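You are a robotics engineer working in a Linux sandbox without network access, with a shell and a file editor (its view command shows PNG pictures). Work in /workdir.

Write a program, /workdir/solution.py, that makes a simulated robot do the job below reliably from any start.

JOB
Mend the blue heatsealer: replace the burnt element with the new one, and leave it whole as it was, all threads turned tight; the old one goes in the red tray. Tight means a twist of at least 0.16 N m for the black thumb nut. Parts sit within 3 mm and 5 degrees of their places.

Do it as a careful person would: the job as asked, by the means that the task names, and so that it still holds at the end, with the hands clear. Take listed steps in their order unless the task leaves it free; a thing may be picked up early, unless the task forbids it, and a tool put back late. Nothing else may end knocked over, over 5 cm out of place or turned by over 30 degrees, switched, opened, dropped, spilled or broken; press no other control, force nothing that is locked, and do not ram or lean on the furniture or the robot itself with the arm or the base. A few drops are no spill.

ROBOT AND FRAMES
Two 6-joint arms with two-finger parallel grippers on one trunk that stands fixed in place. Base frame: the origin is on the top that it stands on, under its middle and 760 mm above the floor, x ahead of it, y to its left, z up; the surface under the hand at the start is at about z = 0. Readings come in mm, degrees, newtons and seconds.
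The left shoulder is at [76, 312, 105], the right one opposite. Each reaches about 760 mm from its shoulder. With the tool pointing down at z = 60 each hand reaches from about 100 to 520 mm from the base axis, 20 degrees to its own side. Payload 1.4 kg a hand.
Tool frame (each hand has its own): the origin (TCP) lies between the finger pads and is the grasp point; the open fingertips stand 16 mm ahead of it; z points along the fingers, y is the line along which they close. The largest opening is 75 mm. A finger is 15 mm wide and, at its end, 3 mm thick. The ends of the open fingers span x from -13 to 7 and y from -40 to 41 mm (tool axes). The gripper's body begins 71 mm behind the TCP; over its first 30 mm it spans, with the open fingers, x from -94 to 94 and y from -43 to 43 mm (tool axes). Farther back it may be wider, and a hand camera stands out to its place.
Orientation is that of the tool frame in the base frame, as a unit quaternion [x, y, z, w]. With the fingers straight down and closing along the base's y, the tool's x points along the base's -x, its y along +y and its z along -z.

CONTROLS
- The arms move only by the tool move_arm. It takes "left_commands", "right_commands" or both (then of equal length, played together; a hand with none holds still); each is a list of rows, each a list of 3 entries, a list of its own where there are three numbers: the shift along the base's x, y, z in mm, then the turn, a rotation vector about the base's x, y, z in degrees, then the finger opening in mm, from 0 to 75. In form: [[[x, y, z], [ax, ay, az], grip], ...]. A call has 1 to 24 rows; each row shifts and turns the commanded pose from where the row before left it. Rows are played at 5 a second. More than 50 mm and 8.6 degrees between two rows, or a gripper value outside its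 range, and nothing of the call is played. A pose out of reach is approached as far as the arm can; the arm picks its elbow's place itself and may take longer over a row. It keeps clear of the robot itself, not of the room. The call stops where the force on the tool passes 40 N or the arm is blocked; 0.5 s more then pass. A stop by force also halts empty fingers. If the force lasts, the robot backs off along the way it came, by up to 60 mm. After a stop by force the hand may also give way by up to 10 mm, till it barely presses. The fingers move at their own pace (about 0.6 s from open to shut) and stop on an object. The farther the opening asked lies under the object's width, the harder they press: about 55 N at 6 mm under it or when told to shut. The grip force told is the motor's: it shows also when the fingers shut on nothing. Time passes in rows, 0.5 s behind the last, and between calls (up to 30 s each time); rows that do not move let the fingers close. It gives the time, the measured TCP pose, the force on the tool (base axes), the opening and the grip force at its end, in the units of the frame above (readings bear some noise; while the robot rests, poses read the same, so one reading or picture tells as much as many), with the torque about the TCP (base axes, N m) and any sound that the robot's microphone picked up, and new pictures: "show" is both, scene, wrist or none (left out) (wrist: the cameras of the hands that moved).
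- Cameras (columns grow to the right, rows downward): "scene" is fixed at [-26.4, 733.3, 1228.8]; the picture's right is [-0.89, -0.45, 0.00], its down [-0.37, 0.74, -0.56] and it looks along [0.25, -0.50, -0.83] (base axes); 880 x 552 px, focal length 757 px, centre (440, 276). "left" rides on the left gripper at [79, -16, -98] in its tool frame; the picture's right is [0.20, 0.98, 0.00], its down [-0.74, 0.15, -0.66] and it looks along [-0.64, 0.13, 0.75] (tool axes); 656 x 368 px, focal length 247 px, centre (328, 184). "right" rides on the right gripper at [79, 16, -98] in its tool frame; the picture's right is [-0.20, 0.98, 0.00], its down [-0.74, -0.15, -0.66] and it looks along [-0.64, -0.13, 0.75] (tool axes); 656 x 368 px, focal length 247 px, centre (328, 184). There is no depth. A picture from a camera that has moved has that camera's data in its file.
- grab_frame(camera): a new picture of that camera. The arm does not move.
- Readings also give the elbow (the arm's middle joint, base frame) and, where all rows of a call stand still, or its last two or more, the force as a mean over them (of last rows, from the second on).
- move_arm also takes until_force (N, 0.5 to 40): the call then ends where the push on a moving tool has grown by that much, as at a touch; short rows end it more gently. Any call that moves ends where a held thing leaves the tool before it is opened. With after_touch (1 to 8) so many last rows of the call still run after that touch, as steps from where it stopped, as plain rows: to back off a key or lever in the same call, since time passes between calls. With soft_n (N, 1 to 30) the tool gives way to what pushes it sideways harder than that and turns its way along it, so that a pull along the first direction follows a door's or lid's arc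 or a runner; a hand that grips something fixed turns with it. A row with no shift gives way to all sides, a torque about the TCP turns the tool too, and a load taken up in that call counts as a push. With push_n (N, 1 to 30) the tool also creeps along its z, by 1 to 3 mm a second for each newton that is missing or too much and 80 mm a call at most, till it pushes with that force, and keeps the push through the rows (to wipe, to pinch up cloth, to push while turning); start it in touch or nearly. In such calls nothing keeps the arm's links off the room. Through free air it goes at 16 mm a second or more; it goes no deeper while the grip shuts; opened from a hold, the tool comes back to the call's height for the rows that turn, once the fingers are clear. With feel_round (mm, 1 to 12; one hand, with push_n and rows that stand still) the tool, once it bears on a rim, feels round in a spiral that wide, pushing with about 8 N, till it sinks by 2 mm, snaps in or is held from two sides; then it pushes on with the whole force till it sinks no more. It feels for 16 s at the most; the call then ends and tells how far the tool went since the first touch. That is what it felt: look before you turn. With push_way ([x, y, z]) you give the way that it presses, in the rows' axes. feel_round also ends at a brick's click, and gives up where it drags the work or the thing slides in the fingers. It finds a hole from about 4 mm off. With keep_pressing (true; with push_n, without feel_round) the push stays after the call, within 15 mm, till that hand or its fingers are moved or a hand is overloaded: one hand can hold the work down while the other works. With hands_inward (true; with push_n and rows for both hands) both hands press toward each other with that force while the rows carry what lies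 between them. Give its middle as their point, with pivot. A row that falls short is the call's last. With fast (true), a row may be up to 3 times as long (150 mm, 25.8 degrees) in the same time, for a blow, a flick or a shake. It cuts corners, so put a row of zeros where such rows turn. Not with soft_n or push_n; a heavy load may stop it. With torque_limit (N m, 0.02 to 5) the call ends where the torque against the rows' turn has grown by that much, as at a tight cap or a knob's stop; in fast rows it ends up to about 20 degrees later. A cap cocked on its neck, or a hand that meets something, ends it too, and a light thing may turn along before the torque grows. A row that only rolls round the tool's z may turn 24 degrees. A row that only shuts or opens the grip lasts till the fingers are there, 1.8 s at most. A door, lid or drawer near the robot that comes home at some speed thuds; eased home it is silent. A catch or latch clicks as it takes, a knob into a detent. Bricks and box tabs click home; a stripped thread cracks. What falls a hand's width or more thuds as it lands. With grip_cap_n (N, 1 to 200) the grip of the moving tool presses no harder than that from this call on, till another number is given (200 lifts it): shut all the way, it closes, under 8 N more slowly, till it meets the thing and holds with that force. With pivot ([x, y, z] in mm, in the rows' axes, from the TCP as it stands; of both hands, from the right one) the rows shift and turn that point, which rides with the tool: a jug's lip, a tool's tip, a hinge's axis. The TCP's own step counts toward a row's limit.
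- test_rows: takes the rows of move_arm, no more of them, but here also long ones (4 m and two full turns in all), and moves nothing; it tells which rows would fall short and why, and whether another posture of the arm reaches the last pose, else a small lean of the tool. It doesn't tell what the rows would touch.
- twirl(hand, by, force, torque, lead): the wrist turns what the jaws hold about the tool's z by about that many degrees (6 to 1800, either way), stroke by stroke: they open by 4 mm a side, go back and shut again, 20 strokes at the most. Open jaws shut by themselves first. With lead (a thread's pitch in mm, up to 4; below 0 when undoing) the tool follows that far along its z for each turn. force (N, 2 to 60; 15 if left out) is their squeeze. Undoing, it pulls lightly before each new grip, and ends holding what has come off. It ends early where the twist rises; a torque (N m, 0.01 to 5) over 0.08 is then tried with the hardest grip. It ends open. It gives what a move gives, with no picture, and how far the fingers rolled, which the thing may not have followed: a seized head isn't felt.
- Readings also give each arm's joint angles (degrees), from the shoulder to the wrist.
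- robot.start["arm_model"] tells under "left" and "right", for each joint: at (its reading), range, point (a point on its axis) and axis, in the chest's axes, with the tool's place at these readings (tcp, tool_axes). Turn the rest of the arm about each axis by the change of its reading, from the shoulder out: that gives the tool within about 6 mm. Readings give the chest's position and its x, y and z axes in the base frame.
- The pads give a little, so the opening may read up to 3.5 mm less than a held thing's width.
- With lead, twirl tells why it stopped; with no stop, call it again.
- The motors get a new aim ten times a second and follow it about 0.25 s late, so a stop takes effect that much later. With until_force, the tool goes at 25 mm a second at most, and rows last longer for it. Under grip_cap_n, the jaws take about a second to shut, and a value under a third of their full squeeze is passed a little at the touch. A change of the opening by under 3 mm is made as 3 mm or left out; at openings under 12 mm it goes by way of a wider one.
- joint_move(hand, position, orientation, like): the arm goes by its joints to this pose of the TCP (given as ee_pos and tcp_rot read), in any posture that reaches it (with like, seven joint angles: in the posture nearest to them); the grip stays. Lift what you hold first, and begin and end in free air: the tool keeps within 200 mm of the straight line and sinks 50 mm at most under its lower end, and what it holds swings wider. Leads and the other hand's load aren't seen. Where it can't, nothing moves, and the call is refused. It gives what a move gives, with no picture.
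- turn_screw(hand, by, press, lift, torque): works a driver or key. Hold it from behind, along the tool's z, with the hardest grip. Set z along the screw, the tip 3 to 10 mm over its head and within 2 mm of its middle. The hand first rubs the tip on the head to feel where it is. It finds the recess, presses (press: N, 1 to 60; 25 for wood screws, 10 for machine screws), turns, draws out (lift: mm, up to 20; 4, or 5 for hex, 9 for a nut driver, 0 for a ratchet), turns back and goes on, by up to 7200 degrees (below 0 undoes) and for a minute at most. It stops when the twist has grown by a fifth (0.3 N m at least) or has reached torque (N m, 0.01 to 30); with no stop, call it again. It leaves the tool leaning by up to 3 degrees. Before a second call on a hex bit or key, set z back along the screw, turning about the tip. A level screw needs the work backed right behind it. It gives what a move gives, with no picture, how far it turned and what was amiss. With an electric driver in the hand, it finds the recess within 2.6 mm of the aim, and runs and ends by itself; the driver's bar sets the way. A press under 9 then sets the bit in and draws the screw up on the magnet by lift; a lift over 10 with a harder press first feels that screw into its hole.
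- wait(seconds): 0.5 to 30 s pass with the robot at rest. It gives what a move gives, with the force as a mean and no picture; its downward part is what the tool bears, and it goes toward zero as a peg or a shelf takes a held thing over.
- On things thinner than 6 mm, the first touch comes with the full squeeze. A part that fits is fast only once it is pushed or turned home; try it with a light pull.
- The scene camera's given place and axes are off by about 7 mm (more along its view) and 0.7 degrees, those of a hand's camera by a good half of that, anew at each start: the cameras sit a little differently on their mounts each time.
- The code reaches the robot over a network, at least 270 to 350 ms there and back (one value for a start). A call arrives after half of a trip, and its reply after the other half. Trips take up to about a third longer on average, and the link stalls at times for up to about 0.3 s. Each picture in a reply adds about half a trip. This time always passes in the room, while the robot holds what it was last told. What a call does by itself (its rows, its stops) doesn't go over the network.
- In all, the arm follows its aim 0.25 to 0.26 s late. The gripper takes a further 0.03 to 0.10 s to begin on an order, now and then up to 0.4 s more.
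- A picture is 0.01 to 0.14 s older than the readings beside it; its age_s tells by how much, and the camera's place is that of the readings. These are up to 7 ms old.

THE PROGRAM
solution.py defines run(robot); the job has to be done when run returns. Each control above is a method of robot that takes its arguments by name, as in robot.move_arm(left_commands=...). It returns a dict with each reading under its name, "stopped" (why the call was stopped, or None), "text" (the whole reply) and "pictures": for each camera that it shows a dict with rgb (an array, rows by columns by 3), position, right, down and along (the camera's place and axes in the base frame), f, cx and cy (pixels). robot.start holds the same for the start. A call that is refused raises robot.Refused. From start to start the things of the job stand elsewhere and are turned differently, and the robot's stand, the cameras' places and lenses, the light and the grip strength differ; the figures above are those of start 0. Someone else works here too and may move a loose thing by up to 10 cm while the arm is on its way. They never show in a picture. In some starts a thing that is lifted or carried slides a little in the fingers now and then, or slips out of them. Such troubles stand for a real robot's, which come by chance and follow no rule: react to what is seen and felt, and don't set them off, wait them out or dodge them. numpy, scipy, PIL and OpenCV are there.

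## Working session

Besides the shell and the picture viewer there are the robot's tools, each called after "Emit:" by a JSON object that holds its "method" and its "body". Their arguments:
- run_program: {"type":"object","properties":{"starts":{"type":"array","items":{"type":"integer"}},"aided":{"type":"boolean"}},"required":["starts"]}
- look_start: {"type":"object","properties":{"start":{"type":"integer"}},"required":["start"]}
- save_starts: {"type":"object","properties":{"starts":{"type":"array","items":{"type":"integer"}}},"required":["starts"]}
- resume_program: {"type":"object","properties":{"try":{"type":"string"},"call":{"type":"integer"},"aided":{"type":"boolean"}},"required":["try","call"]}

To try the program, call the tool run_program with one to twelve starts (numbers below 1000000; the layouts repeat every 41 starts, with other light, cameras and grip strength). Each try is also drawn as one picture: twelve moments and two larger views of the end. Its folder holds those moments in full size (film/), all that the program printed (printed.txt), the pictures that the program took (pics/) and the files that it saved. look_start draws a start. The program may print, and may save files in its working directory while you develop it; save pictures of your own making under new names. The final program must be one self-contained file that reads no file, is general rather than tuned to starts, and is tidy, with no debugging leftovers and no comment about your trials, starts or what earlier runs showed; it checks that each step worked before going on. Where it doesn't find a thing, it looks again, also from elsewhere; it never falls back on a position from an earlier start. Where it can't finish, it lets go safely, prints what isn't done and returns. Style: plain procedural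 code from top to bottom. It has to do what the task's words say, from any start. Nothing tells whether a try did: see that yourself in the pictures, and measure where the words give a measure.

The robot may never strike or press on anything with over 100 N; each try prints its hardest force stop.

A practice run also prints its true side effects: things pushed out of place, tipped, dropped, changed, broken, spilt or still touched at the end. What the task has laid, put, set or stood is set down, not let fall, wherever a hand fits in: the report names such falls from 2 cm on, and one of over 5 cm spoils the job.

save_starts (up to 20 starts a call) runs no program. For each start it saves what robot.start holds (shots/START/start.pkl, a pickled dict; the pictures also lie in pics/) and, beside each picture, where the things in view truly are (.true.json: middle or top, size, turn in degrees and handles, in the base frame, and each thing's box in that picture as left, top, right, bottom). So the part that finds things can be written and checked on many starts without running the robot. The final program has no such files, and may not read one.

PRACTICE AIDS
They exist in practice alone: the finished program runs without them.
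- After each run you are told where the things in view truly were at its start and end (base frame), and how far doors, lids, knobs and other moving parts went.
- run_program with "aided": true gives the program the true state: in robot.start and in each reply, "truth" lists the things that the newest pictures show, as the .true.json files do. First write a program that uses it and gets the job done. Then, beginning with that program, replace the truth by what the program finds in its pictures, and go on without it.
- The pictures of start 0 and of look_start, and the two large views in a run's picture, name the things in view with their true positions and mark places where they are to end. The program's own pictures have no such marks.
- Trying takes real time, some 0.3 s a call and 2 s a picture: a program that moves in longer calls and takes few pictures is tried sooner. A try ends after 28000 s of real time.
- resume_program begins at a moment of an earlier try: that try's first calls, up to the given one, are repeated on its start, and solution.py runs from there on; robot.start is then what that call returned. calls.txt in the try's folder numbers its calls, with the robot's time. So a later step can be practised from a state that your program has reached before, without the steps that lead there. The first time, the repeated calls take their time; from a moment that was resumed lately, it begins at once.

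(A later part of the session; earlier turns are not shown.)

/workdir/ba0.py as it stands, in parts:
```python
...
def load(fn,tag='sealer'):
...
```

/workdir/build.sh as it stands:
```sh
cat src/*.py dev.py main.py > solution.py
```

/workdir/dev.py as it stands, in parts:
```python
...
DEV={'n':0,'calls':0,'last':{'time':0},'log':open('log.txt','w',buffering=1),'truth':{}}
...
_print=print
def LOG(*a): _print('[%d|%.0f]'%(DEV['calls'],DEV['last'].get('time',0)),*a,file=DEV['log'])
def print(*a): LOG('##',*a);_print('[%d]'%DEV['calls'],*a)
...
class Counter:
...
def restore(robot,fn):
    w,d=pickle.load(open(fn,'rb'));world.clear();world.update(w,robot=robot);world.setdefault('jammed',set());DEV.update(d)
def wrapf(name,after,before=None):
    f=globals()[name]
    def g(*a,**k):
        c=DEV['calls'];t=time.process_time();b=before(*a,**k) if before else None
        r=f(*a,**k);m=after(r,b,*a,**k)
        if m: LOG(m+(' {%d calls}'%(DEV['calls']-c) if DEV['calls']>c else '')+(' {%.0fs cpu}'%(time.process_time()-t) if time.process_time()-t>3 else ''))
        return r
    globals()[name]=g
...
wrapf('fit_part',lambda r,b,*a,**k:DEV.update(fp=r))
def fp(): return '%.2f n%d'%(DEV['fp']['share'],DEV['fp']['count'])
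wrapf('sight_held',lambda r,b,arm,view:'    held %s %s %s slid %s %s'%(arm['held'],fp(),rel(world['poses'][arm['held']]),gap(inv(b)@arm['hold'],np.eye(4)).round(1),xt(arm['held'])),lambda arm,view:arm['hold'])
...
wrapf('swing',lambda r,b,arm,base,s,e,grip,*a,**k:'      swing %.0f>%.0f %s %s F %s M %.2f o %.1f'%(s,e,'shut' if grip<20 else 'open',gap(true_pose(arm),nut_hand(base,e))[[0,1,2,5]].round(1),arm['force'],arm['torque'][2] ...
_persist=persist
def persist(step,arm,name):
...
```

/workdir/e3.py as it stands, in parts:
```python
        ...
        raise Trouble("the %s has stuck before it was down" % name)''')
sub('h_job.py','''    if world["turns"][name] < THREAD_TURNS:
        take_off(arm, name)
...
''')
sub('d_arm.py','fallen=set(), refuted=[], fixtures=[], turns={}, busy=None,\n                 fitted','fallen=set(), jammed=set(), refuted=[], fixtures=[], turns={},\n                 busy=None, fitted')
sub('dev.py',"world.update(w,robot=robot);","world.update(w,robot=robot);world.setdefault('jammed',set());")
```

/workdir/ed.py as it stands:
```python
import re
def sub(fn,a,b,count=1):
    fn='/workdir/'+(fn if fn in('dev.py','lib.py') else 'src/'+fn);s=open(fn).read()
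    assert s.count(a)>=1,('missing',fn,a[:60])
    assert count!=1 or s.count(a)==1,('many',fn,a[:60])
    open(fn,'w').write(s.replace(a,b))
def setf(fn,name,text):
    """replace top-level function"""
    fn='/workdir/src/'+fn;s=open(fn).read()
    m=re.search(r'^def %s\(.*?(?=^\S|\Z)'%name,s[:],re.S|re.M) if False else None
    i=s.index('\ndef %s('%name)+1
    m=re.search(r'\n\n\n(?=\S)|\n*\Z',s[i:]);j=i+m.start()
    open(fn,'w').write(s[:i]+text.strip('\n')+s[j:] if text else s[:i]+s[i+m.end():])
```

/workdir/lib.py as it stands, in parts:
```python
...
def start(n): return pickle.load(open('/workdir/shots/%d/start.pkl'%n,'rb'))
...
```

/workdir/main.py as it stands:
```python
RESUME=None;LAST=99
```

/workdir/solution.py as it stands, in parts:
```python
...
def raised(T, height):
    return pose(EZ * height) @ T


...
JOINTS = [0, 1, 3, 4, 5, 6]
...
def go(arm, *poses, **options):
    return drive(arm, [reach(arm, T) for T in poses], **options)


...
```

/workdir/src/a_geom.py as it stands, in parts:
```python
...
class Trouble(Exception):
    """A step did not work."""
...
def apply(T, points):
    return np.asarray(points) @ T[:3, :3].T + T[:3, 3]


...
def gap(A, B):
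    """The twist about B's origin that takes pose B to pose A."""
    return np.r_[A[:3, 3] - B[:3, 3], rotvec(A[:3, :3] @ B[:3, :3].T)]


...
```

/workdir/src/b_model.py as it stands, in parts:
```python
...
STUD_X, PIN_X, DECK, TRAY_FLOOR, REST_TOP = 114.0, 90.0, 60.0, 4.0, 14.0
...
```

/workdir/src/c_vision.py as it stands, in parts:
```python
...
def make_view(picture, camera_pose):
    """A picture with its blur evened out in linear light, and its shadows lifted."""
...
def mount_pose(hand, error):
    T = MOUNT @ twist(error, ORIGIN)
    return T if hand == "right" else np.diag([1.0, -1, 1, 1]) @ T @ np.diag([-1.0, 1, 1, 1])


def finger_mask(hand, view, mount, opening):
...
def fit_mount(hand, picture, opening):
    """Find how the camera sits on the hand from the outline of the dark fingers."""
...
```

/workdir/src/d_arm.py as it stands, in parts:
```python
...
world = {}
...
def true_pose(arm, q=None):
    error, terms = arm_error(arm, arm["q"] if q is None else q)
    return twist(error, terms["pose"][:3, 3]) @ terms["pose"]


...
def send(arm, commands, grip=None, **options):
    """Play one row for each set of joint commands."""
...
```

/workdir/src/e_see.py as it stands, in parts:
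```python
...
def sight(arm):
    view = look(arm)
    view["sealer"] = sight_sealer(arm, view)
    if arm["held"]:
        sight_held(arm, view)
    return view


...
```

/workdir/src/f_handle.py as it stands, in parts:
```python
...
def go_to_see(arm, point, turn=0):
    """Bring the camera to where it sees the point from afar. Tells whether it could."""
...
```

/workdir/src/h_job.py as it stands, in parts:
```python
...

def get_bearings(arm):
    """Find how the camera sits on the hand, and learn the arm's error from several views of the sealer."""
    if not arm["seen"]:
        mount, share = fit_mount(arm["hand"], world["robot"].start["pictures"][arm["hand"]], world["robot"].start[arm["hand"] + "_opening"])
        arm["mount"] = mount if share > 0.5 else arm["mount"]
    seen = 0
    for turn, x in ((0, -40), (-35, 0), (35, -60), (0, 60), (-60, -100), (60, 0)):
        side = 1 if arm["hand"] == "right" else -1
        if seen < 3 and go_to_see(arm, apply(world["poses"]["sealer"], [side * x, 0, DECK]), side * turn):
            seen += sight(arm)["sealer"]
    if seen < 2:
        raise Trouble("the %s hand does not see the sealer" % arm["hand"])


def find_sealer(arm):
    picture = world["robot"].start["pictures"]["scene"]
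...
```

```bash
cd /workdir && python - <<'E'
from ed import *
setf('h_job.py','get_bearings','''
def get_bearings(arm):
    """Find how the camera sits on the hand, and learn the arm's error from several views of the sealer."""
    seen, side = 0, 1 if arm["hand"] == "right" else -1
    for turn, x in ((0, -40), (-35, 0), (35, -60), (0, 60), (-60, -100), (60, 0)):
        if seen < 3 and go_to_see(arm, apply(world["poses"]["sealer"], [side * x, 0, DECK]), side * turn):
            if not arm["seen"]:
                mount, share = fit_mount(arm["hand"], snapshot(arm), arm["opening"])
                if share < 0.75:
                    continue
                arm["mount"] = mount
            seen += sight(arm)["sealer"]
    if seen < 2:
        raise Trouble("the %s hand does not see the sealer" % arm["hand"])
''')
setf('d_arm.py','look','''
def snapshot(arm):
    return send(arm, [arm["command"]], show="wrist")["pictures"][arm["hand"]]


def look(arm):
    view = make_view(snapshot(arm), true_pose(arm) @ arm["mount"])
    view["mask"] = finger_mask(arm["hand"], view, arm["mount"], arm["opening"])
    return view
''')
sub('dev.py',"_persist=persist","""wrapf('fit_mount',lambda r,b,hand,p,o:'  mount %s %s %.2f / start %s'%(hand,gap(r[0],mount_pose(hand,np.zeros(6))).round(1),r[1],(lambda m:(gap(m[0],mount_pose(hand,np.zeros(6))).round(1),round(m[1],2)))(_fm(hand,world['robot'].start['pictures'][hand],75))))
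JL=open('joints.txt','w',buffering=1)
wrapf('send',lambda r,b,arm,c,*a,**k:_print(DEV['calls'],int(arm['hand']=='left'),len(c),int(bool(arm['held'])),*np.r_[b,arm['command'],arm['q'],arm['sag'],arm['force']].round(3),file=JL),lambda arm,*a,**k:arm['q'])
_persist=persist""")
sub('dev.py',"def fp():","_fm=fit_mount\ndef fp():")
E
cat > t17.py <<'E'
from lib import *
for run in sorted(glob.glob('runs/021_*')):
    n0=int(run.split('start')[1]);s=start(n0);done={}
    for fn in sorted(glob.glob(run+'/looks/*.pkl')):
        d=pickle.load(open(fn,'rb'));h=d['hand']
        if done.get(h,0)>=2 or d['opening']<70: continue
        if h not in done:
            M0,sh=fit_mount(h,s['pictures'][h],75);print('\n',n0,h,'start %.2f'%sh,end=' ')
        done[h]=done.get(h,0)+1
        M,sh=fit_mount(h,dict(rgb=cv2.imdecode(d['png'],1),f=d['f'],cx=328,cy=184),d['opening'])
        print(gap(M,M0).round(1),'%.2f'%sh,end=' ')
E
python t17.py
```

```text
 0 right start 0.93 [ 0.1  0.   0.1  0.  -0.1 -0. ] 0.90 [ 0.1 -0.1  0.3 -0.1 -0.1 -0. ] 0.85 
 0 left start 0.99 [ 0.  -0.2  0.1 -0.  -0.  -0.1] 0.89 [ 0.1 -0.2 -0.3 -0.   0.  -0.1] 0.89 
 1 right start 0.98 [ 0.1  0.1 -0.3 -0.  -0.   0. ] 0.93 [ 0.1  0.1 -0.2  0.   0.  -0. ] 0.90 
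 1 left start 1.00 [-0.1 -0.2 -0.  -0.   0.  -0.1] 0.97 [ 0.1 -0.   0.   0.  -0.  -0. ] 0.96 
 10 right start 0.96 [-0.1 -0.3 -0.1 -0.1  0.1 -0.1] 0.94 [ 0.  -0.3 -0.4 -0.1  0.1 -0.1] 0.86 
 10 left start 0.99 [-0.   0.1  0.   0.  -0.   0. ] 0.99 [ 0.   0.  -0.1  0.  -0.   0. ] 0.97 
 18 right start 0.95 [ 0.   0.2  0.1  0.1 -0.1  0.1] 0.80 [ 0.2 -0.  -0.2 -0.  -0.1 -0. ] 0.88 
 18 left start 0.44 [ 0.6  0.  -0.5  0.1 -0.1 -0.1] 0.89 [ 0.5  0.2  0.1  0.1 -0.1 -0. ] 0.95 
 2 right start 0.89 [ 0.  -0.2  0.3  0.  -0.  -0.1] 0.93 [-0.  -0.2  0.4  0.  -0.  -0.1] 0.90 
 2 left start 0.99 [-0.1 -0.1  0.  -0.1  0.  -0. ] 0.93 [-0.1 -0.4 -0.4 -0.1  0.1 -0.1] 0.91 
 22 right start 0.96 [-0.1  0.2 -0.   0.   0.   0.1] 0.81 [ 0.1  0.2  0.   0.  -0.1  0.1] 0.84 
 22 left start 0.64 [-0.4 -0.5  0.5 -0.1  0.  -0.2] 0.87 [-0.2 -0.4  0.1 -0.1  0.  -0.1] 0.90 
 3 right start 0.93 [-0.1 -0.2 -0.1 -0.1  0.  -0.1] 0.95 [ 0.1 -0.4  0.  -0.1 -0.  -0.1] 0.87 
 3 left start 0.95 [-0.2 -0.3  0.4 -0.1 -0.  -0.1] 0.86 [-0.1 -0.1 -0.  -0.   0.  -0. ] 0.86 
 4 right start 0.95 [-0.1  0.3  0.5  0.1 -0.   0.1] 0.79 [-0.1  0.2  0.5  0.1 -0.   0.1] 0.78 
 4 left start 0.92 [-0.4 -0.7  0.2 -0.2 -0.  -0.2] 0.98 [-0.3 -0.6  0.2 -0.1 -0.  -0.1] 0.98 
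 5 right start 0.98 [ 0.1 -0.1 -0.1 -0.   0.  -0. ] 0.93 [ 0.2 -0.1 -0.5 -0.   0.  -0.1] 0.89 
 5 left start 0.99 [ 0.1 -0.1 -0.  -0.  -0.  -0. ] 0.99 [ 0.2 -0.  -0.6  0.   0.1 -0. ] 0.92 
 6 right start 0.93 [-0.1  0.2  0.4  0.1 -0.   0.1] 0.78 [-0.   0.1  0.3  0.1 -0.1  0. ] 0.84 
 6 left start 0.79 [ 0.1  0.2  0.1  0.  -0.1  0.1] 0.93 [-0.   0.2  0.2  0.  -0.1  0.1] 0.94 
 7 right start 0.95 [-0.  -0.2 -0.  -0.   0.  -0.1] 0.90 [-0.  -0.1 -0.2 -0.   0.  -0. ] 0.87 
 7 left start 1.00 [-0.1 -0.1  0.1 -0.   0.  -0.1] 0.98 [ 0.  -0.  -0.1 -0.  -0.  -0. ] 0.93 
 9 right start 0.99 [ 0.1 -0.  -0.4  0.  -0.  -0. ] 0.89 [-0.1  0.  -0.   0.   0.   0. ] 0.96 
 9 left start 0.95 [-0.2 -0.   0.3 -0.   0.  -0. ] 0.98 [-0.2 -0.1  0.4 -0.1  0.  -0. ] 0.99 
```

```bash
cd /workdir && python - <<'E'
from ed import *
sub('h_job.py','if share < 0.75:','if share < 0.55:')
E
grep checkpoint runs/021_start22/log.txt; echo "RESUME=('021_start22',7);LAST=7" > main.py; sh build.sh; head -c 600 runs/021_start22/calls.txt
```

```text
[0|0] == checkpoint 0 call 0 look 0
[14|35] == checkpoint 1 call 14 look 7
[84|182] == checkpoint 2 call 84 look 14
[156|344] == checkpoint 3 call 156 look 24
[173|383] == checkpoint 4 call 173 look 29
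[190|413] == checkpoint 5 call 190 look 34
[217|463] == checkpoint 6 call 217 look 39
[258|524] == checkpoint 7 call 258 look 48
[623|974] == checkpoint 8 call 623 look 85
[691|1066] == checkpoint 9 call 691 look 94
[783|1250] == checkpoint 10 call 783 look 107
[886|1452] == checkpoint 11 call 886 look 120
[888|1461] == checkpoint end call 888 look 120
1 6.0 s move_arm
2 7.0 s move_arm
3 10.0 s move_arm
4 11.1 s move_arm
5 14.5 s move_arm
6 15.5 s move_arm
7 18.7 s move_arm
8 19.8 s move_arm
9 23.9 s move_arm
10 25.1 s move_arm
11 29.4 s move_arm
12 30.4 s move_arm
13 33.6 s move_arm
14 34.6 s move_arm
15 38.1 s move_arm
16 39.1 s move_arm
17 42.4 s move_arm
18 43.4 s move_arm
19 48.0 s move_arm
20 49.0 s move_arm
21 50.7 s move_arm
22 51.7 s move_arm
23 53.2 s move_arm
24 56.5 s move_arm
25 59.8 s move_arm
26 60.8 s move_arm
27 61.9 s move_arm
28 62.9 s move_arm
29 66.2 s move_arm
30 69.5 s move_arm
31 70.5 s move_arm
32 73.8 s move_arm
33 
```

Emit:
{"method": "resume_program", "body": {"try": "021_start22", "call": 258, "aided": true}}

```text
start 22: the program ran to its end; ended at 606 s after 62 calls; force stops 0; side effects: none; picture: runs/022_start22/film.png
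truly, at the start (base frame, mm): element middle [210.0, -80.0, 18.0], turned -90.0 degrees; brown element cover middle [350.0, 88.0, 65.0], turned -90.0 degrees; clamp frame middle [350.0, 88.0, 68.0], turned -90.0 degrees; black thumb nut middle [350.0, 202.0, 73.0], turned -90.0 degrees; black thumb nut middle [350.0, -26.0, 73.0], turned -90.0 degrees; burnt element middle [350.0, 88.0, 64.0], turned -90.0 degrees; scrap tray top [390.0, -220.0, 4.0], turned 0.0 degrees; red tray middle [390.0, -220.0, 11.0], turned 0.0 degrees; blue heatsealer middle [344.0, 204.0, 167.0], turned -90.0 degrees; bead basin middle [726.0, 456.0, 36.0], turned -84.0 degrees; bag of mixed beads middle [726.0, 456.0, 20.0], turned 90.0 degrees; leaflet middle [681.0, 31.0, 133.0], turned -89.0 degrees; bag of mixed beads middle [737.0, 474.0, 55.0], turned 140.0 degrees
truly, at the end (base frame, mm): element middle [351.0, 89.0, 64.0], turned -90.0 degrees; brown element cover middle [351.0, 88.0, 65.0], turned -90.0 degrees; clamp frame middle [182.0, 183.0, 6.0], turned -90.0 degrees; black thumb nut middle [253.0, 275.0, 8.0], turned -84.0 degrees; black thumb nut middle [340.0, -103.0, 8.0], turned -131.0 degrees; burnt element middle [390.0, -222.0, 8.0], turned 180.0 degrees; scrap tray top [390.0, -220.0, 4.0], turned 0.0 degrees; blue heatsealer middle [344.0, 203.0, 167.0], turned -90.0 degrees; red tray middle [390.0, -220.0, 11.0], turned 0.0 degrees; leaflet middle [681.0, 31.0, 133.0], turned -89.0 degrees; filled white mailer middle [377.0, 891.0, 23.0], turned 90.0 degrees
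[320] ALL DONE
```

```bash
cd /workdir && cut -c1-200 runs/022_start22/log.txt | tail -42; python - <<'E'
import numpy as np
np.set_printoptions(suppress=True, precision=2, linewidth=200,formatter={'float':'{:5.2f}'.format})
J=np.loadtxt('/workdir/runs/022_start22/joints.txt')
for r in J[:45]:
    b,c,q,s,F=r[4:10],r[10:16],r[16:22],r[22:28],r[28:31]
    print(int(r[0]),int(r[2]),'moved',q-b,'lag',c-q,'F',F)
print(s,q)
E
```

```text
[258|0] == checkpoint 7 call 258 look 48
[258|0] ===== fit the cover
[258|0]   grip cover x -45 pitch 20 at (38.9 100.0 0.3|-0.1 -0.1 -0.2)
[258|0]   plan 4
[260|530]   look 49 sealer sp 1.9 [-0.6  0.4  0.  -0.2 -0.1  0. ] 0.87 n224
[260|530]     check cover True 0.98 n166 (40.2 100.0 -0.2|0.3 0.0 -0.2) [([250.0, 128.0, 5.0], -90.0, 0)]
[262|532]   look 50 sealer sp 1.9 [ 0.5  0.2  0.1 -0.1  0.2 -0. ] 0.82 n181
[262|532]     check cover True 0.97 n162 (39.9 100.1 -0.1|0.4 -0.0 -0.2) [([250.0, 128.0, 5.0], -90.0, 0)]
[269|542]   look 51 sealer sp 1.9 [ 0.2 -0.1 -0.6 -0.  -0.5  0.1] 0.91 n210
[269|542]     held cover 0.97 n102 (40.4 99.0 10.6|0.2 -0.0 -0.3) slid [-0.3 -0.4  0.6  0.   0.   0.1] [([251.0, 129.0, 15.0], -90.0, 0)]
[269|542]   took cover opening 16.4 {9 calls}
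[270|547]   carried to (0.0 -0.7 73.5|0.0 0.0 -0.1) at (1.0 -1.4 84.2|-0.4 0.0 -0.2) {1 calls}
[272|550]   look 52 sealer sp 1.9 [ 0.1  0.1  0.  -0.   0.   0. ] 0.82 n145
[272|550]     held cover 0.89 n86 (-0.6 -1.3 74.0|0.5 -1.8 -0.2) slid [-0.   0.   0.1  0.1  0.   0. ] [([351.0, 87.0, 79.0], -90.0, 2)]
[286|565]       creep False want [ 0.1 -0.6  9.  -0.1 -0.8 16. ] got [-0.5 -0.7 11.5 -0.6 -1.  18.4] F [-0.7 -0.9 -0.4] {14 calls}
[287|566]   look 53 sealer sp 1.9 [ 0.1  0.8 -0.1 -0.   0.2  0. ] 0.89 n158
[287|566]     held cover 0.89 n89 (-1.1 -1.1 75.1|0.1 -2.3 -0.1) slid [0.  0.  0.  0.1 0.  0. ] [([351.0, 87.0, 80.0], -90.0, 2)]
[295|576]       creep True want [ 0.1 -0.6  9.  -0.1 -0.8 16. ] got [-0.2 -0.3  8.3 -0.3 -0.6 15.4] F [-0.1  0.2 -0.8] {8 calls}
[298|579]       creep False want [ 0.1 -0.6  6.7 -0.1 -0.8 13.7] got [-1.1 -1.2  5.8 -1.2 -1.6 12.2] F [-0.2 -1.   0.6] {3 calls}
[301|582]       creep False want [ 0.1 -0.6  4.3 -0.1 -0.8 11.3] got [-0.5 -0.8  3.9 -0.6 -1.4 10.8] F [0.4 0.3 0.5] {3 calls}
[302|583]       creep True want [ 0.1 -0.6  2.  -0.1 -0.8  9. ] got [-0.3 -0.7  2.  -0.4 -1.3  9. ] F [-0.3 -1.  -0.1] {1 calls}
[303|584]   look 54 sealer sp 1.9 [ 0.2 -0.1 -0.1  0.   0.   0.1] 0.85 n150
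[303|584]     held cover 0.92 n93 (-0.1 -0.8 65.5|0.2 -2.4 -0.2) slid [ 0.1  0.  -0.1  0.2  0.   0.1] [([351.0, 87.0, 70.0], -90.0, 2)]
[303|584]   sink (2.0, 9.0) True {8 calls}
[306|588]       creep False want [ 0.  -0.6  2.  -0.  -0.8  6.7] got [ 0.1 -1.4  3.2  0.1 -1.8  7.7] F [-0.9 -1.6 -0.7] {3 calls}
[309|591]       creep False want [ 0.  -0.6  2.  -0.  -0.8  4.3] got [ 0.5 -1.   3.2  0.5 -1.   6.2] F [ 0.1  0.4 -0.4] {3 calls}
[312|594]       creep False want [ 0.  -0.6  2.  -0.  -0.8  2. ] got [ 0.2 -0.4  1.8  0.2 -0.6  1.5] F [-1.   0.5 -0.4] {3 calls}
[313|596]   look 55 sealer sp 1.9 [-0.1  0.2  0.1  0.1  0.1  0. ] 0.83 n148
[313|596]     held cover 0.89 n90 (-0.0 -0.7 61.5|0.1 0.1 -0.1) slid [-0.  -0.  -0.1  0.   0.   0. ] [([351.0, 88.0, 66.0], -90.0, 1)]
[313|596]   sink (2.0, 2.0) True {10 calls}
[316|600]       creep False want [ 0.  -0.6  0.  -0.  -0.8  0. ] got [ 0.5 -1.   0.6  0.5 -1.1  1. ] F [1.7 1.9 0.6] {3 calls}
[317|601]   look 56 sealer sp 1.7 [-0.  -0.2 -0.2  0.  -0.  -0. ] 0.83 n146
[317|601]     held cover 0.91 n92 (0.5 -1.2 60.7|-0.1 -0.2 -0.1) slid [ 0.  -0.  -0.1 -0.   0.   0. ] [([351.0, 88.0, 66.0], -90.0, 1)]
[317|601]   sink (0.0, 0.0) True {4 calls}
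[320|605]   look 57 sealer sp 1.9 [ 0.7  0.4 -0.2  0.   0.   0. ] 0.91 n157
[320|605]     check cover True 0.99 n175 (-0.0 -1.4 59.5|0.4 0.1 -0.2) [([351.0, 88.0, 65.0], -90.0, 0)]
[320|605] ## ALL DONE
[320|605] == checkpoint end call 320 look 57
259 9 moved [14.46 -5.97 23.25 -18.45  3.83 13.80] lag [ 0.12 -0.03  0.00 -0.10  0.14  0.52] F [ 0.60  1.40  0.10]
260 1 moved [ 0.01 -0.00  0.05 -0.05  0.00  0.01] lag [ 0.10 -0.03 -0.05 -0.05  0.14  0.51] F [ 0.20  0.90  0.30]
261 1 moved [-0.00  0.38  3.05 -4.45 -0.00  0.33] lag [ 0.12  1.13  0.09 -0.14  0.12  0.19] F [ 0.10  0.20 -0.20]
262 1 moved [ 0.01  0.01  0.28 -0.19 -0.05 -0.07] lag [ 0.10  1.13 -0.19  0.05  0.17  0.26] F [ 0.80  0.00  0.10]
263 3 moved [-0.01  1.03  1.35 -2.22  0.06 -0.12] lag [ 0.05  0.81  0.15 -0.10  0.15 -0.24] F [-0.10  0.30 -0.20]
264 1 moved [-0.04  0.11 -0.00  0.04  0.06 -0.06] lag [ 0.06  0.83  0.25 -0.21  0.07 -0.20] F [-0.10  0.60  0.40]
265 1 moved [ 0.04  0.02  0.16 -0.17 -0.01 -0.12] lag [ 0.01  0.85  0.20 -0.13 -0.36 -0.07] F [-0.30 -0.70  1.60]
266 1 moved [-0.19 -0.05  0.19 -0.21 -0.22  0.18] lag [-0.07  0.94  0.00  0.10 -0.21  0.28] F [-0.50 -0.20  1.20]
267 1 moved [-0.02  0.10 -0.15  0.16 -0.04 -0.02] lag [-0.05  0.83  0.15 -0.05 -0.17  0.29] F [ 0.10  0.50  1.00]
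268 7 moved [ 0.05 -0.56 -1.65  2.09  0.05  0.06] lag [-0.02 -0.58 -0.52  0.10  0.20  0.24] F [ 0.10  1.00  0.20]
269 1 moved [ 0.04  0.12 -0.18  0.20  0.08  0.02] lag [-0.06 -0.70 -0.34 -0.10  0.12  0.22] F [ 0.90  0.70  0.20]
270 15 moved [-14.15  5.62 -25.59 22.79 -3.65 -13.77] lag [-0.47  0.77 -1.01  0.75 -0.76 -0.54] F [-1.40 -0.80 -0.30]
271 2 moved [-0.92 -1.56  5.28 -4.53 -2.09 -0.38] lag [-0.30 -1.37  0.94 -0.86 -0.43 -0.42] F [ 0.90  1.60  0.10]
272 1 moved [-0.02  0.00  0.02 -0.02 -0.01 -0.02] lag [-0.28 -1.37  0.91 -0.84 -0.42 -0.40] F [ 0.60  1.30 -0.50]
273 1 moved [ 0.31 -0.87  1.55 -1.43 -0.04  0.01] lag [-0.03 -1.10  0.63 -0.41 -0.35 -0.42] F [ 0.20 -0.60  1.30]
274 1 moved [-0.06 -0.14  0.50 -0.21  0.20 -0.11] lag [-0.00 -0.98  0.41 -0.47 -0.03 -0.34] F [ 2.00  1.10  0.30]
275 1 moved [ 0.03  0.11 -0.43 -0.18 -0.31  0.06] lag [-0.02  0.52 -0.44 -0.40 -0.04  0.28] F [-1.30 -2.00 -1.50]
276 1 moved [-0.01  0.19 -0.29 -0.03  0.14  0.15] lag [-0.02  0.36  0.46 -0.36  0.14  0.16] F [ 1.20  0.30  0.00]
277 1 moved [-0.09 -0.05  0.41 -0.10 -0.04 -0.12] lag [ 0.07 -0.39  0.48 -0.22  0.28 -0.19] F [ 1.30  1.10  0.80]
278 1 moved [ 0.11 -0.06  0.32  0.18  0.13  0.11] lag [ 0.03 -0.40  0.31  0.26  0.26 -0.29] F [ 0.90  1.60  0.30]
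279 1 moved [-0.25  0.09 -0.62  0.47 -0.06 -0.24] lag [ 0.26 -0.52 -0.27 -0.23  0.35 -0.13] F [ 1.00 -0.50  0.50]
280 1 moved [ 0.22 -0.04  0.00 -0.12  0.05  0.07] lag [ 0.20 -0.58  0.29 -0.46  0.37  0.31] F [ 0.90  0.10  0.30]
281 1 moved [ 0.00 -0.06  0.19 -0.25  0.01  0.02] lag [ 0.20 -0.60  0.44 -0.47  0.40  0.34] F [ 1.30  0.50 -0.30]
282 1 moved [ 0.03  0.09 -0.15  0.16  0.25  0.14] lag [ 0.18 -0.72  0.80 -0.73  0.18  0.24] F [ 0.60  1.00 -0.10]
283 1 moved [ 0.03 -0.07  0.64 -0.56 -0.13 -0.12] lag [ 0.14 -0.74  0.48 -0.22 -0.35 -0.16] F [ 0.90 -0.10  0.50]
284 1 moved [ 0.03  0.09 -0.28  0.43  0.12  0.06] lag [ 0.07 -0.87 -0.65  0.10 -0.58 -0.20] F [-0.20 -0.60 -1.40]
285 1 moved [-0.21 -0.36  0.29 -0.52 -0.23  0.07] lag [-0.15 -0.62 -0.28  0.32 -0.53 -0.28] F [ 0.70  1.50  0.00]
286 1 moved [ 0.17  0.09 -0.60  0.86 -0.00 -0.13] lag [-0.04  0.59 -0.34 -0.26 -0.55 -0.21] F [-0.70 -0.90 -0.40]
287 1 moved [-0.00  0.04 -0.08  0.04  0.00 -0.00] lag [-0.04  0.55 -0.26 -0.31 -0.55 -0.21] F [-1.40 -0.60  0.20]
288 1 moved [ 0.07  0.03  0.26 -0.69 -0.20  0.16] lag [ 0.09  0.54  0.12 -0.12 -0.33  0.19] F [-0.20  0.00 -0.90]
289 1 moved [-0.09  0.00 -0.00  0.03 -0.03 -0.09] lag [ 0.17  0.54  0.38 -0.16  0.35 -0.18] F [ 0.50  0.20 -0.20]
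290 1 moved [ 0.10  0.11  0.06  0.09  0.12 -0.12] lag [ 0.12  0.44  0.58 -0.29  0.46 -0.04] F [-0.20  0.40  0.70]
291 1 moved [-0.20  0.02 -0.16  0.28  0.21  0.08] lag [-0.10 -0.44  0.96 -0.66  0.41  0.29] F [ 0.90  1.20 -0.50]
292 1 moved [ 0.16 -0.11  0.66 -0.70  0.14  0.07] lag [ 0.01 -0.43  0.48 -0.16  0.28  0.27] F [ 0.20  0.80  1.60]
293 1 moved [-0.05  0.04 -0.62  0.56 -0.46  0.02] lag [ 0.03 -0.49 -0.31 -0.02  0.05  0.24] F [-0.10 -1.10 -1.80]
294 1 moved [ 0.02  0.04 -0.09 -0.03  0.24 -0.09] lag [ 0.02 -0.58  0.34 -0.24  0.11  0.30] F [ 0.50  0.70 -0.80]
295 1 moved [-0.23 -0.02  0.57 -0.19 -0.16  0.07] lag [ 0.23 -0.64  0.15 -0.21  0.34  0.27] F [-0.10  0.20 -0.80]
296 1 moved [ 0.18  0.07 -0.05 -0.04  0.14 -0.00] lag [ 0.21 -0.78  0.55 -0.58  0.39  0.27] F [-0.60 -0.50 -0.80]
297 1 moved [-0.01 -0.14  0.22 -0.23 -0.11  0.11] lag [ 0.24 -0.76  0.72 -0.73  0.58  0.16] F [ 0.40 -0.50 -0.50]
298 1 moved [ 0.11 -0.08  0.58 -0.45  0.46 -0.21] lag [ 0.16 -0.70  0.37 -0.34  0.26 -0.10] F [-0.20 -1.00  0.60]
299 1 moved [-0.23  0.10  0.22 -0.09 -0.26  0.11] lag [-0.07 -0.77  0.35 -0.53 -0.24  0.24] F [ 1.40  1.60 -0.40]
300 1 moved [ 0.27  0.02  0.01 -0.19  0.06  0.11] lag [-0.08 -0.83  0.38 -0.55 -0.34  0.12] F [ 1.40  0.60  0.20]
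301 1 moved [-0.24 -0.18  0.28 -0.29 -0.02 -0.05] lag [-0.11 -0.71  0.14 -0.34 -0.39 -0.27] F [ 0.40  0.30  0.50]
302 1 moved [ 0.16  0.12  0.26 -0.29 -0.10 -0.00] lag [ 0.00  0.47  0.08 -0.29 -0.35 -0.32] F [-0.30 -1.00 -0.10]
303 1 moved [ 0.00  0.00  0.02 -0.02  0.00  0.00] lag [ 0.00  0.47  0.06 -0.27 -0.35 -0.32] F [ 0.00 -0.70  0.30]
[-0.09  0.09 -0.43  0.12 -0.09  0.02] [47.10 32.58 71.59 60.23 74.58 -40.03]
```

```bash
cd /workdir && cat > exp3.py <<'E'
def run(robot):
    robot=Counter(robot);restore(robot,'/workdir/runs/021_start22/ck_7.pkl')
    arm=world['arms']['right']
    go(arm,raised(true_pose(arm),15))
    c0=arm['command'].copy();q0=arm['q'].copy();out=[]
    for j,st in ((0,.12),(1,.25),(2,.25),(3,.2)):
        for k in list(range(1,6))+list(range(4,-6,-1))+list(range(-4,1)):
            c=c0.copy();c[j]+=k*st
            r=send(arm,[c]);a=arm['q']-q0;raw=np.array(r['right_joint angles'])[JOINTS]-q0
            r=send(arm,[c]);b=arm['q']-q0
            LOG(j,'%5.2f'%(k*st),'q',a,'raw',raw,'later',b-a)
E
cat src/*.py dev.py main.py exp3.py > solution.py
```

```text
(no output)
```

Emit:
{"method": "resume_program", "body": {"try": "021_start22", "call": 258, "aided": true}}

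```text
start 22: the program ran to its end; ended at 694 s after 161 calls; force stops 0; side effects: none; picture: runs/023_start22/film.png
truly, at the start (base frame, mm): element middle [210.0, -80.0, 18.0], turned -90.0 degrees; brown element cover middle [350.0, 88.0, 65.0], turned -90.0 degrees; clamp frame middle [350.0, 88.0, 68.0], turned -90.0 degrees; black thumb nut middle [350.0, 202.0, 73.0], turned -90.0 degrees; black thumb nut middle [350.0, -26.0, 73.0], turned -90.0 degrees; burnt element middle [350.0, 88.0, 64.0], turned -90.0 degrees; scrap tray top [390.0, -220.0, 4.0], turned 0.0 degrees; red tray middle [390.0, -220.0, 11.0], turned 0.0 degrees; blue heatsealer middle [344.0, 204.0, 167.0], turned -90.0 degrees; bead basin middle [726.0, 456.0, 36.0], turned -84.0 degrees; bag of mixed beads middle [726.0, 456.0, 20.0], turned 90.0 degrees; leaflet middle [681.0, 31.0, 133.0], turned -89.0 degrees; bag of mixed beads middle [737.0, 474.0, 55.0], turned 140.0 degrees
truly, at the end (base frame, mm): element middle [351.0, 89.0, 64.0], turned -90.0 degrees; brown element cover middle [250.0, 128.0, 5.0], turned -90.0 degrees; clamp frame middle [182.0, 183.0, 6.0], turned -90.0 degrees; black thumb nut middle [253.0, 275.0, 8.0], turned -84.0 degrees; black thumb nut middle [340.0, -103.0, 8.0], turned -131.0 degrees; burnt element middle [390.0, -222.0, 8.0], turned 180.0 degrees; scrap tray top [390.0, -220.0, 4.0], turned 0.0 degrees; blue heatsealer middle [344.0, 203.0, 167.0], turned -90.0 degrees; red tray middle [390.0, -220.0, 11.0], turned 0.0 degrees; leaflet middle [681.0, 31.0, 133.0], turned -89.0 degrees; filled white mailer middle [377.0, 891.0, 23.0], turned 90.0 degrees
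```

```bash
cd /workdir && python - <<'E'
import re,numpy as np
np.set_printoptions(linewidth=200,formatter={'float':'{:5.2f}'.format})
for l in open('runs/023_start22/log.txt'):
    m=re.findall(r'\[([-0-9. e]+)\]',l)
    if len(m)==3: print(*l.split()[1:3],*[np.array(x.split(),float) for x in m])
E
```

```text
0 0.12 [ 0.02  0.15 -0.72  0.45  0.01  0.03] [ 0.05  0.17 -0.82  0.44  0.04  0.04] [-0.00  0.01 -0.03  0.03  0.00  0.00]
0 0.24 [ 0.17 -0.02 -0.40  0.18  0.15  0.01] [ 0.15  0.17 -0.72  0.44  0.14 -0.06] [ 0.00 -0.00  0.00 -0.00  0.00 -0.00]
0 0.36 [ 0.24 -0.04 -0.40  0.18  0.17  0.08] [ 0.15  0.17 -0.82  0.44  0.14 -0.06] [-0.00  0.14 -0.24  0.21 -0.03 -0.10]
0 0.48 [ 0.31  0.06 -0.57  0.35  0.16  0.06] [ 0.25  0.17 -0.82  0.54  0.14  0.04] [-0.02  0.17 -0.29  0.26 -0.02 -0.11]
0 0.60 [ 0.33  0.24 -1.14  0.76  0.17 -0.01] [ 0.25  0.27 -1.12  0.74  0.14 -0.06] [ 0.01  0.03 -0.07  0.04  0.00  0.01]
0 0.48 [ 0.29  0.31 -1.35  0.90  0.15 -0.04] [ 0.25  0.27 -1.22  0.84  0.14 -0.06] [-0.01  0.02 -0.04  0.02 -0.00 -0.01]
0 0.36 [ 0.18  0.34 -1.38  0.93  0.13 -0.15] [ 0.15  0.27 -1.22  0.84  0.14 -0.06] [-0.00  0.00 -0.00  0.00 -0.00 -0.00]
0 0.24 [ 0.18  0.34 -1.38  0.93  0.13 -0.15] [ 0.15  0.27 -1.32  0.84  0.14 -0.06] [-0.01  0.02 -0.04  0.02 -0.00 -0.01]
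0 0.12 [ 0.10  0.33 -1.31  0.87  0.13 -0.07] [ 0.05  0.27 -1.22  0.84  0.14 -0.06] [-0.01 -0.03  0.07 -0.04 -0.00 -0.01]
0 0.00 [ 0.00  0.35 -1.33  0.97  0.13  0.15] [-0.05  0.37 -1.32  0.94  0.14  0.04] [-0.00  0.01 -0.03  0.03  0.00  0.00]
0 -0.12 [-0.03  0.35 -1.27  0.91  0.13  0.12] [-0.05  0.37 -1.32  0.94  0.14  0.04] [ 0.00 -0.00  0.00  0.00  0.00  0.00]
0 -0.24 [-0.26  0.54 -1.61  1.22  0.08  0.04] [-0.25  0.47 -1.52  1.24  0.14  0.04] [ 0.00 -0.00  0.00  0.00 -0.00  0.00]
0 -0.36 [-0.36  0.42 -1.45  1.09  0.06 -0.05] [-0.35  0.47 -1.52  1.14  0.14  0.04] [ 0.00  0.00  0.00  0.00  0.00  0.00]
0 -0.48 [-0.34  0.45 -1.51  1.11  0.31  0.10] [-0.35  0.47 -1.52  1.14  0.24  0.04] [ 0.00  0.00  0.00  0.00  0.00  0.00]
0 -0.60 [-0.35  0.42 -1.44  1.07  0.31  0.09] [-0.45  0.47 -1.52  1.14  0.24  0.04] [ 0.00  0.00  0.00  0.00  0.00  0.00]
0 -0.48 [-0.32  0.42 -1.44  1.06  0.32  0.13] [-0.35  0.47 -1.52  1.14  0.24  0.14] [-0.02  0.00 -0.00  0.00 -0.00 -0.02]
0 -0.36 [-0.33  0.42 -1.44  1.07  0.31  0.11] [-0.35  0.47 -1.52  1.14  0.24  0.04] [ 0.00 -0.00  0.00 -0.00  0.00 -0.00]
0 -0.24 [-0.21  0.53 -1.11  0.85  0.33  0.12] [-0.25  0.47 -1.02  0.74  0.24  0.04] [-0.08 -0.01 -0.01  0.02 -0.02  0.01]
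0 -0.12 [-0.33  0.48 -1.00  0.79  0.19  0.11] [-0.35  0.47 -1.02  0.84  0.24  0.04] [ 0.08  0.02 -0.06  0.04  0.02 -0.01]
0 0.00 [-0.20  0.52 -1.09  0.83  0.22  0.15] [-0.25  0.47 -1.02  0.84  0.24  0.04] [ 0.00  0.00  0.00  0.00  0.00  0.00]
1 0.25 [-0.11  0.43 -0.92  0.64  0.34  0.08] [-0.15  0.47 -1.02  0.74  0.34  0.04] [-0.02 -0.01 -0.01  0.00 -0.00  0.06]
1 0.50 [-0.18  0.53 -1.02  0.75  0.32  0.08] [-0.25  0.57 -1.12  0.84  0.24  0.04] [-0.01  0.02 -0.04  0.02 -0.00 -0.01]
1 0.75 [-0.17  0.55 -1.06  0.76  0.32  0.09] [-0.25  0.57 -1.02  0.74  0.24  0.04] [-0.00 -0.01  0.03 -0.03 -0.00 -0.00]
1 1.00 [-0.34  1.20 -1.14  0.93  0.26  0.00] [-0.35  1.17 -1.12  0.84  0.34  0.04] [ 0.13 -0.05  0.03 -0.02  0.01  0.05]
1 1.25 [-0.18  1.27 -0.88  0.69  0.27  0.06] [-0.15  1.37 -1.12  0.84  0.34  0.04] [ 0.00  0.01 -0.03  0.03  0.00  0.00]
1 1.00 [-0.10  1.37 -1.38  1.22  0.42  0.11] [-0.15  1.37 -1.42  1.24  0.34  0.04] [-0.08  0.13 -0.20  0.19 -0.16 -0.16]
1 0.75 [-0.11  1.37 -1.38  1.22  0.41  0.10] [-0.15  1.37 -1.42  1.24  0.34  0.04] [-0.00 -0.01  0.03 -0.03 -0.00 -0.00]
1 0.50 [-0.15  1.42 -1.56  1.47  0.26 -0.02] [-0.15  1.47 -1.62  1.44  0.34  0.04] [-0.03 -0.13  0.20 -0.20  0.02  0.15]
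1 0.25 [-0.15  1.21 -1.13  0.76  0.30  0.12] [-0.15  1.37 -1.42  0.94  0.34  0.04] [-0.00  0.00 -0.00  0.00 -0.00 -0.00]
1 0.00 [-0.19  1.29 -1.32  0.99  0.28  0.07] [-0.25  1.37 -1.42  1.14  0.34  0.04] [-0.02 -0.00 -0.00  0.00 -0.00 -0.02]
1 -0.25 [-0.26  1.15 -1.10  1.05  0.27  0.06] [-0.25  1.27 -1.42  1.24  0.34  0.04] [ 0.04  0.00  0.00 -0.01  0.01  0.04]
1 -0.50 [-0.16  0.96 -1.23  1.00  0.31  0.13] [-0.15  1.07 -1.42  1.14  0.34  0.04] [-0.00  0.00 -0.00  0.00 -0.00 -0.00]
1 -0.75 [-0.18  0.96 -1.27  1.03  0.30  0.11] [-0.25  1.07 -1.52  1.24  0.34  0.04] [ 0.00  0.01 -0.03  0.03  0.00  0.00]
1 -1.00 [-0.18  0.54 -1.24  0.97  0.33  0.15] [-0.25  0.57 -1.42  1.24  0.34  0.04] [-0.00  0.16 -0.27  0.23 -0.01 -0.01]
1 -1.25 [-0.19  0.69 -1.49  1.20  0.19 -0.02] [-0.15  0.67 -1.52  1.24  0.34  0.04] [ 0.00  0.01 -0.07  0.05  0.00  0.00]
1 -1.00 [-0.17  0.70 -1.59  1.26  0.31  0.07] [-0.15  0.57 -1.52  1.24  0.34  0.04] [ 0.00  0.00  0.00  0.00  0.00  0.00]
1 -0.75 [-0.13  0.70 -1.59  1.25  0.32  0.11] [-0.15  0.57 -1.52  1.24  0.34  0.04] [ 0.00  0.01 -0.03  0.03  0.00  0.00]
1 -0.50 [-0.16  0.67 -1.40  0.99  0.32  0.09] [-0.15  0.57 -1.32  0.94  0.34  0.04] [ 0.00  0.00  0.00  0.00  0.00  0.00]
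1 -0.25 [-0.17  0.50 -1.15  1.03  0.33  0.16] [-0.15  0.57 -1.42  1.24  0.34  0.04] [-0.01  0.17 -0.27  0.22 -0.01 -0.02]
1 0.00 [-0.22  0.76 -1.57  1.31  0.31  0.09] [-0.25  0.57 -1.42  1.24  0.34  0.04] [ 0.00  0.00  0.00  0.00  0.00  0.00]
2 0.25 [-0.30  0.47 -0.50  0.67  0.28  0.00] [-0.35  0.57 -0.82  0.94  0.24  0.04] [ 0.14  0.15 -0.28  0.23  0.03  0.04]
2 0.50 [-0.14  0.60 -0.74  0.89  0.31  0.05] [-0.15  0.57 -0.82  0.94  0.34  0.04] [ 0.01 -0.03  0.07 -0.04  0.00  0.01]
2 0.75 [-0.17  0.72 -0.99  1.59  0.26 -0.04] [-0.15  0.67 -0.82  1.44  0.34  0.04] [-0.00  0.00 -0.00 -0.02  0.02  0.16]
2 1.00 [-0.21  0.75 -1.02  1.59  0.27  0.09] [-0.25  0.67 -0.82  1.44  0.34  0.04] [-0.03 -0.02  0.04 -0.01 -0.01 -0.03]
2 1.25 [-0.20  0.58 -0.15  0.99  0.26  0.09] [-0.15  0.57 -0.22  1.04  0.34  0.04] [-0.04  0.03  0.02  0.09 -0.02 -0.14]
2 1.00 [-0.21  0.64 -0.14  1.06  0.38  0.13] [-0.25  0.67 -0.22  1.04  0.34  0.04] [ 0.03  0.05 -0.15  0.09 -0.01 -0.04]
2 0.75 [-0.21  0.56 -0.92  1.22  0.28  0.06] [-0.15  0.67 -1.12  1.34  0.34  0.04] [-0.00 -0.01  0.07 -0.05 -0.00 -0.00]
2 0.50 [-0.22  0.57 -0.89  1.18  0.28  0.05] [-0.25  0.67 -1.12  1.34  0.34  0.04] [ 0.01 -0.03  0.07 -0.04  0.00  0.01]
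2 0.25 [-0.23  0.71 -1.19  1.45  0.27  0.02] [-0.25  0.67 -1.22  1.44  0.34  0.04] [ 0.00  0.00  0.00  0.00  0.00  0.00]
2 0.00 [-0.14  0.50 -0.92  0.79  0.34  0.18] [-0.15  0.67 -1.22  1.04  0.34  0.04] [-0.00  0.00 -0.00  0.00 -0.00 -0.00]
2 -0.25 [-0.10  0.51 -0.96  0.81  0.35  0.22] [-0.15  0.67 -1.22  1.04  0.34  0.04] [ 0.00  0.15 -0.27  0.24 -0.03 -0.17]
2 -0.50 [-0.15  0.55 -1.40  1.00  0.33  0.12] [-0.15  0.67 -1.62  1.14  0.34  0.04] [-0.00  0.15 -0.23  0.20 -0.01 -0.01]
2 -0.75 [-0.12  0.72 -1.67  1.20  0.33  0.13] [-0.15  0.67 -1.62  1.14  0.34  0.14] [ 0.00 -0.15  0.24 -0.20  0.01  0.01]
2 -1.00 [-0.16  0.53 -1.45  0.95  0.34  0.12] [-0.15  0.67 -1.72  1.14  0.34  0.04] [-0.00  0.04 -0.07  0.03 -0.00 -0.00]
2 -1.25 [-0.20  0.77 -2.72  1.39  0.24  0.08] [-0.25  0.67 -2.52  1.24  0.34  0.14] [ 0.01 -0.03  0.07 -0.04  0.00  0.01]
2 -1.00 [-0.21  0.73 -2.61  1.33  0.24  0.07] [-0.25  0.67 -2.52  1.24  0.24  0.04] [-0.00 -0.01  0.04 -0.03  0.00  0.00]
2 -0.75 [-0.18  0.72 -2.02  0.99  0.23 -0.01] [-0.15  0.67 -1.92  0.94  0.24  0.04] [ 0.01 -0.14  0.22 -0.20  0.15  0.17]
2 -0.50 [-0.18  0.55 -1.75  0.76  0.24  0.08] [-0.15  0.67 -1.92  0.84  0.34  0.04] [ 0.06  0.15 -0.24  0.22  0.12 -0.06]
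2 -0.25 [-0.18  0.74 -1.96  1.14  0.34  0.11] [-0.25  0.67 -1.92  1.14  0.34  0.04] [-0.00  0.01 -0.03  0.03 -0.00 -0.00]
2 0.00 [-0.13  0.65 -1.66  1.04  0.35  0.07] [-0.15  0.67 -1.72  1.04  0.34  0.04] [-0.02 -0.00 -0.00  0.00 -0.00 -0.02]
3 0.20 [-0.15  0.53 -1.14  0.89  0.32  0.02] [-0.15  0.67 -1.32  1.04  0.34  0.04] [-0.00 -0.01  0.03 -0.03 -0.00 -0.00]
3 0.40 [-0.06  0.55 -0.94  0.88  0.33  0.08] [-0.05  0.67 -1.12  1.04  0.34  0.04] [-0.02  0.03 -0.08  0.05  0.13  0.12]
3 0.60 [-0.15  0.74 -1.32  1.79  0.38 -0.01] [-0.15  0.67 -1.22  1.74  0.34  0.04] [-0.00 -0.15  0.23 -0.22  0.03  0.17]
3 0.80 [-0.12  0.58 -1.08  1.58  0.42  0.19] [-0.15  0.67 -1.22  1.74  0.34  0.04] [ 0.01  0.02 -0.04  0.01  0.00  0.01]
3 1.00 [-0.05  0.60 -1.09  1.56  0.42  0.09] [-0.05  0.67 -1.22  1.74  0.34  0.04] [-0.08  0.01 -0.03  0.03  0.00  0.09]
3 0.80 [-0.18  0.62 -1.16  1.62  0.41  0.13] [-0.15  0.67 -1.32  1.74  0.34  0.04] [ 0.00  0.00  0.00  0.00  0.00  0.00]
3 0.60 [-0.15  0.78 -1.44  1.88  0.40  0.07] [-0.15  0.67 -1.32  1.84  0.34  0.04] [ 0.00 -0.16  0.28 -0.25 -0.01  0.02]
3 0.40 [-0.31  0.71 -1.28  1.56  0.27  0.03] [-0.35  0.67 -1.32  1.54  0.34  0.04] [ 0.04  0.01 -0.03  0.02  0.01  0.04]
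3 0.20 [-0.27  0.71 -1.31  1.58  0.28  0.07] [-0.25  0.67 -1.32  1.54  0.34  0.04] [ 0.00  0.00  0.00  0.00  0.00  0.00]
3 0.00 [-0.19  0.67 -1.24  1.18  0.31  0.11] [-0.15  0.67 -1.22  1.24  0.34  0.14] [ 0.01 -0.02  0.04 -0.02  0.00  0.01]
3 -0.20 [-0.15  0.71 -1.28  1.18  0.32  0.14] [-0.15  0.67 -1.32  1.24  0.34  0.14] [-0.00  0.01 -0.03  0.03  0.00  0.00]
3 -0.40 [-0.18  0.54 -1.24  0.97  0.33  0.15] [-0.15  0.77 -1.52  1.24  0.34  0.04] [-0.01  0.03 -0.07  0.04 -0.00 -0.01]
3 -0.60 [-0.17  0.52 -1.20  0.37  0.36  0.15] [-0.25  0.67 -1.52  0.64  0.34  0.04] [ 0.00  0.00  0.00  0.00  0.00  0.00]
3 -0.80 [-0.12  0.66 -1.39  0.51  0.25  0.20] [-0.15  0.67 -1.52  0.64  0.34  0.14] [ 0.03 -0.14  0.19 -0.16  0.13  0.02]
3 -1.00 [-0.10  0.54 -1.24  0.37  0.38  0.21] [-0.15  0.77 -1.62  0.64  0.34  0.14] [ 0.00  0.01 -0.03  0.03  0.00  0.00]
3 -0.80 [-0.14  0.55 -1.31  0.43  0.37  0.18] [-0.15  0.67 -1.62  0.64  0.34  0.14] [ 0.00  0.00  0.00  0.00  0.00  0.00]
3 -0.60 [-0.16  0.56 -1.34  0.46  0.37  0.16] [-0.15  0.67 -1.52  0.64  0.34  0.14] [-0.00 -0.01  0.03 -0.03 -0.00 -0.00]
3 -0.40 [-0.17  0.54 -1.31  0.45  0.36  0.15] [-0.15  0.67 -1.52  0.64  0.34  0.04] [-0.00 -0.01  0.03 -0.03 -0.00 -0.00]
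3 -0.20 [-0.10  0.65 -1.26  0.64  0.35  0.09] [-0.15  0.67 -1.32  0.64  0.34  0.14] [-0.05  0.00  0.02 -0.03 -0.01  0.03]
3 0.00 [-0.16  0.53 -0.99  0.49  0.34  0.12] [-0.15  0.67 -1.22  0.64  0.34  0.04] [-0.04 -0.01  0.05 -0.03 -0.12 -0.03]
```

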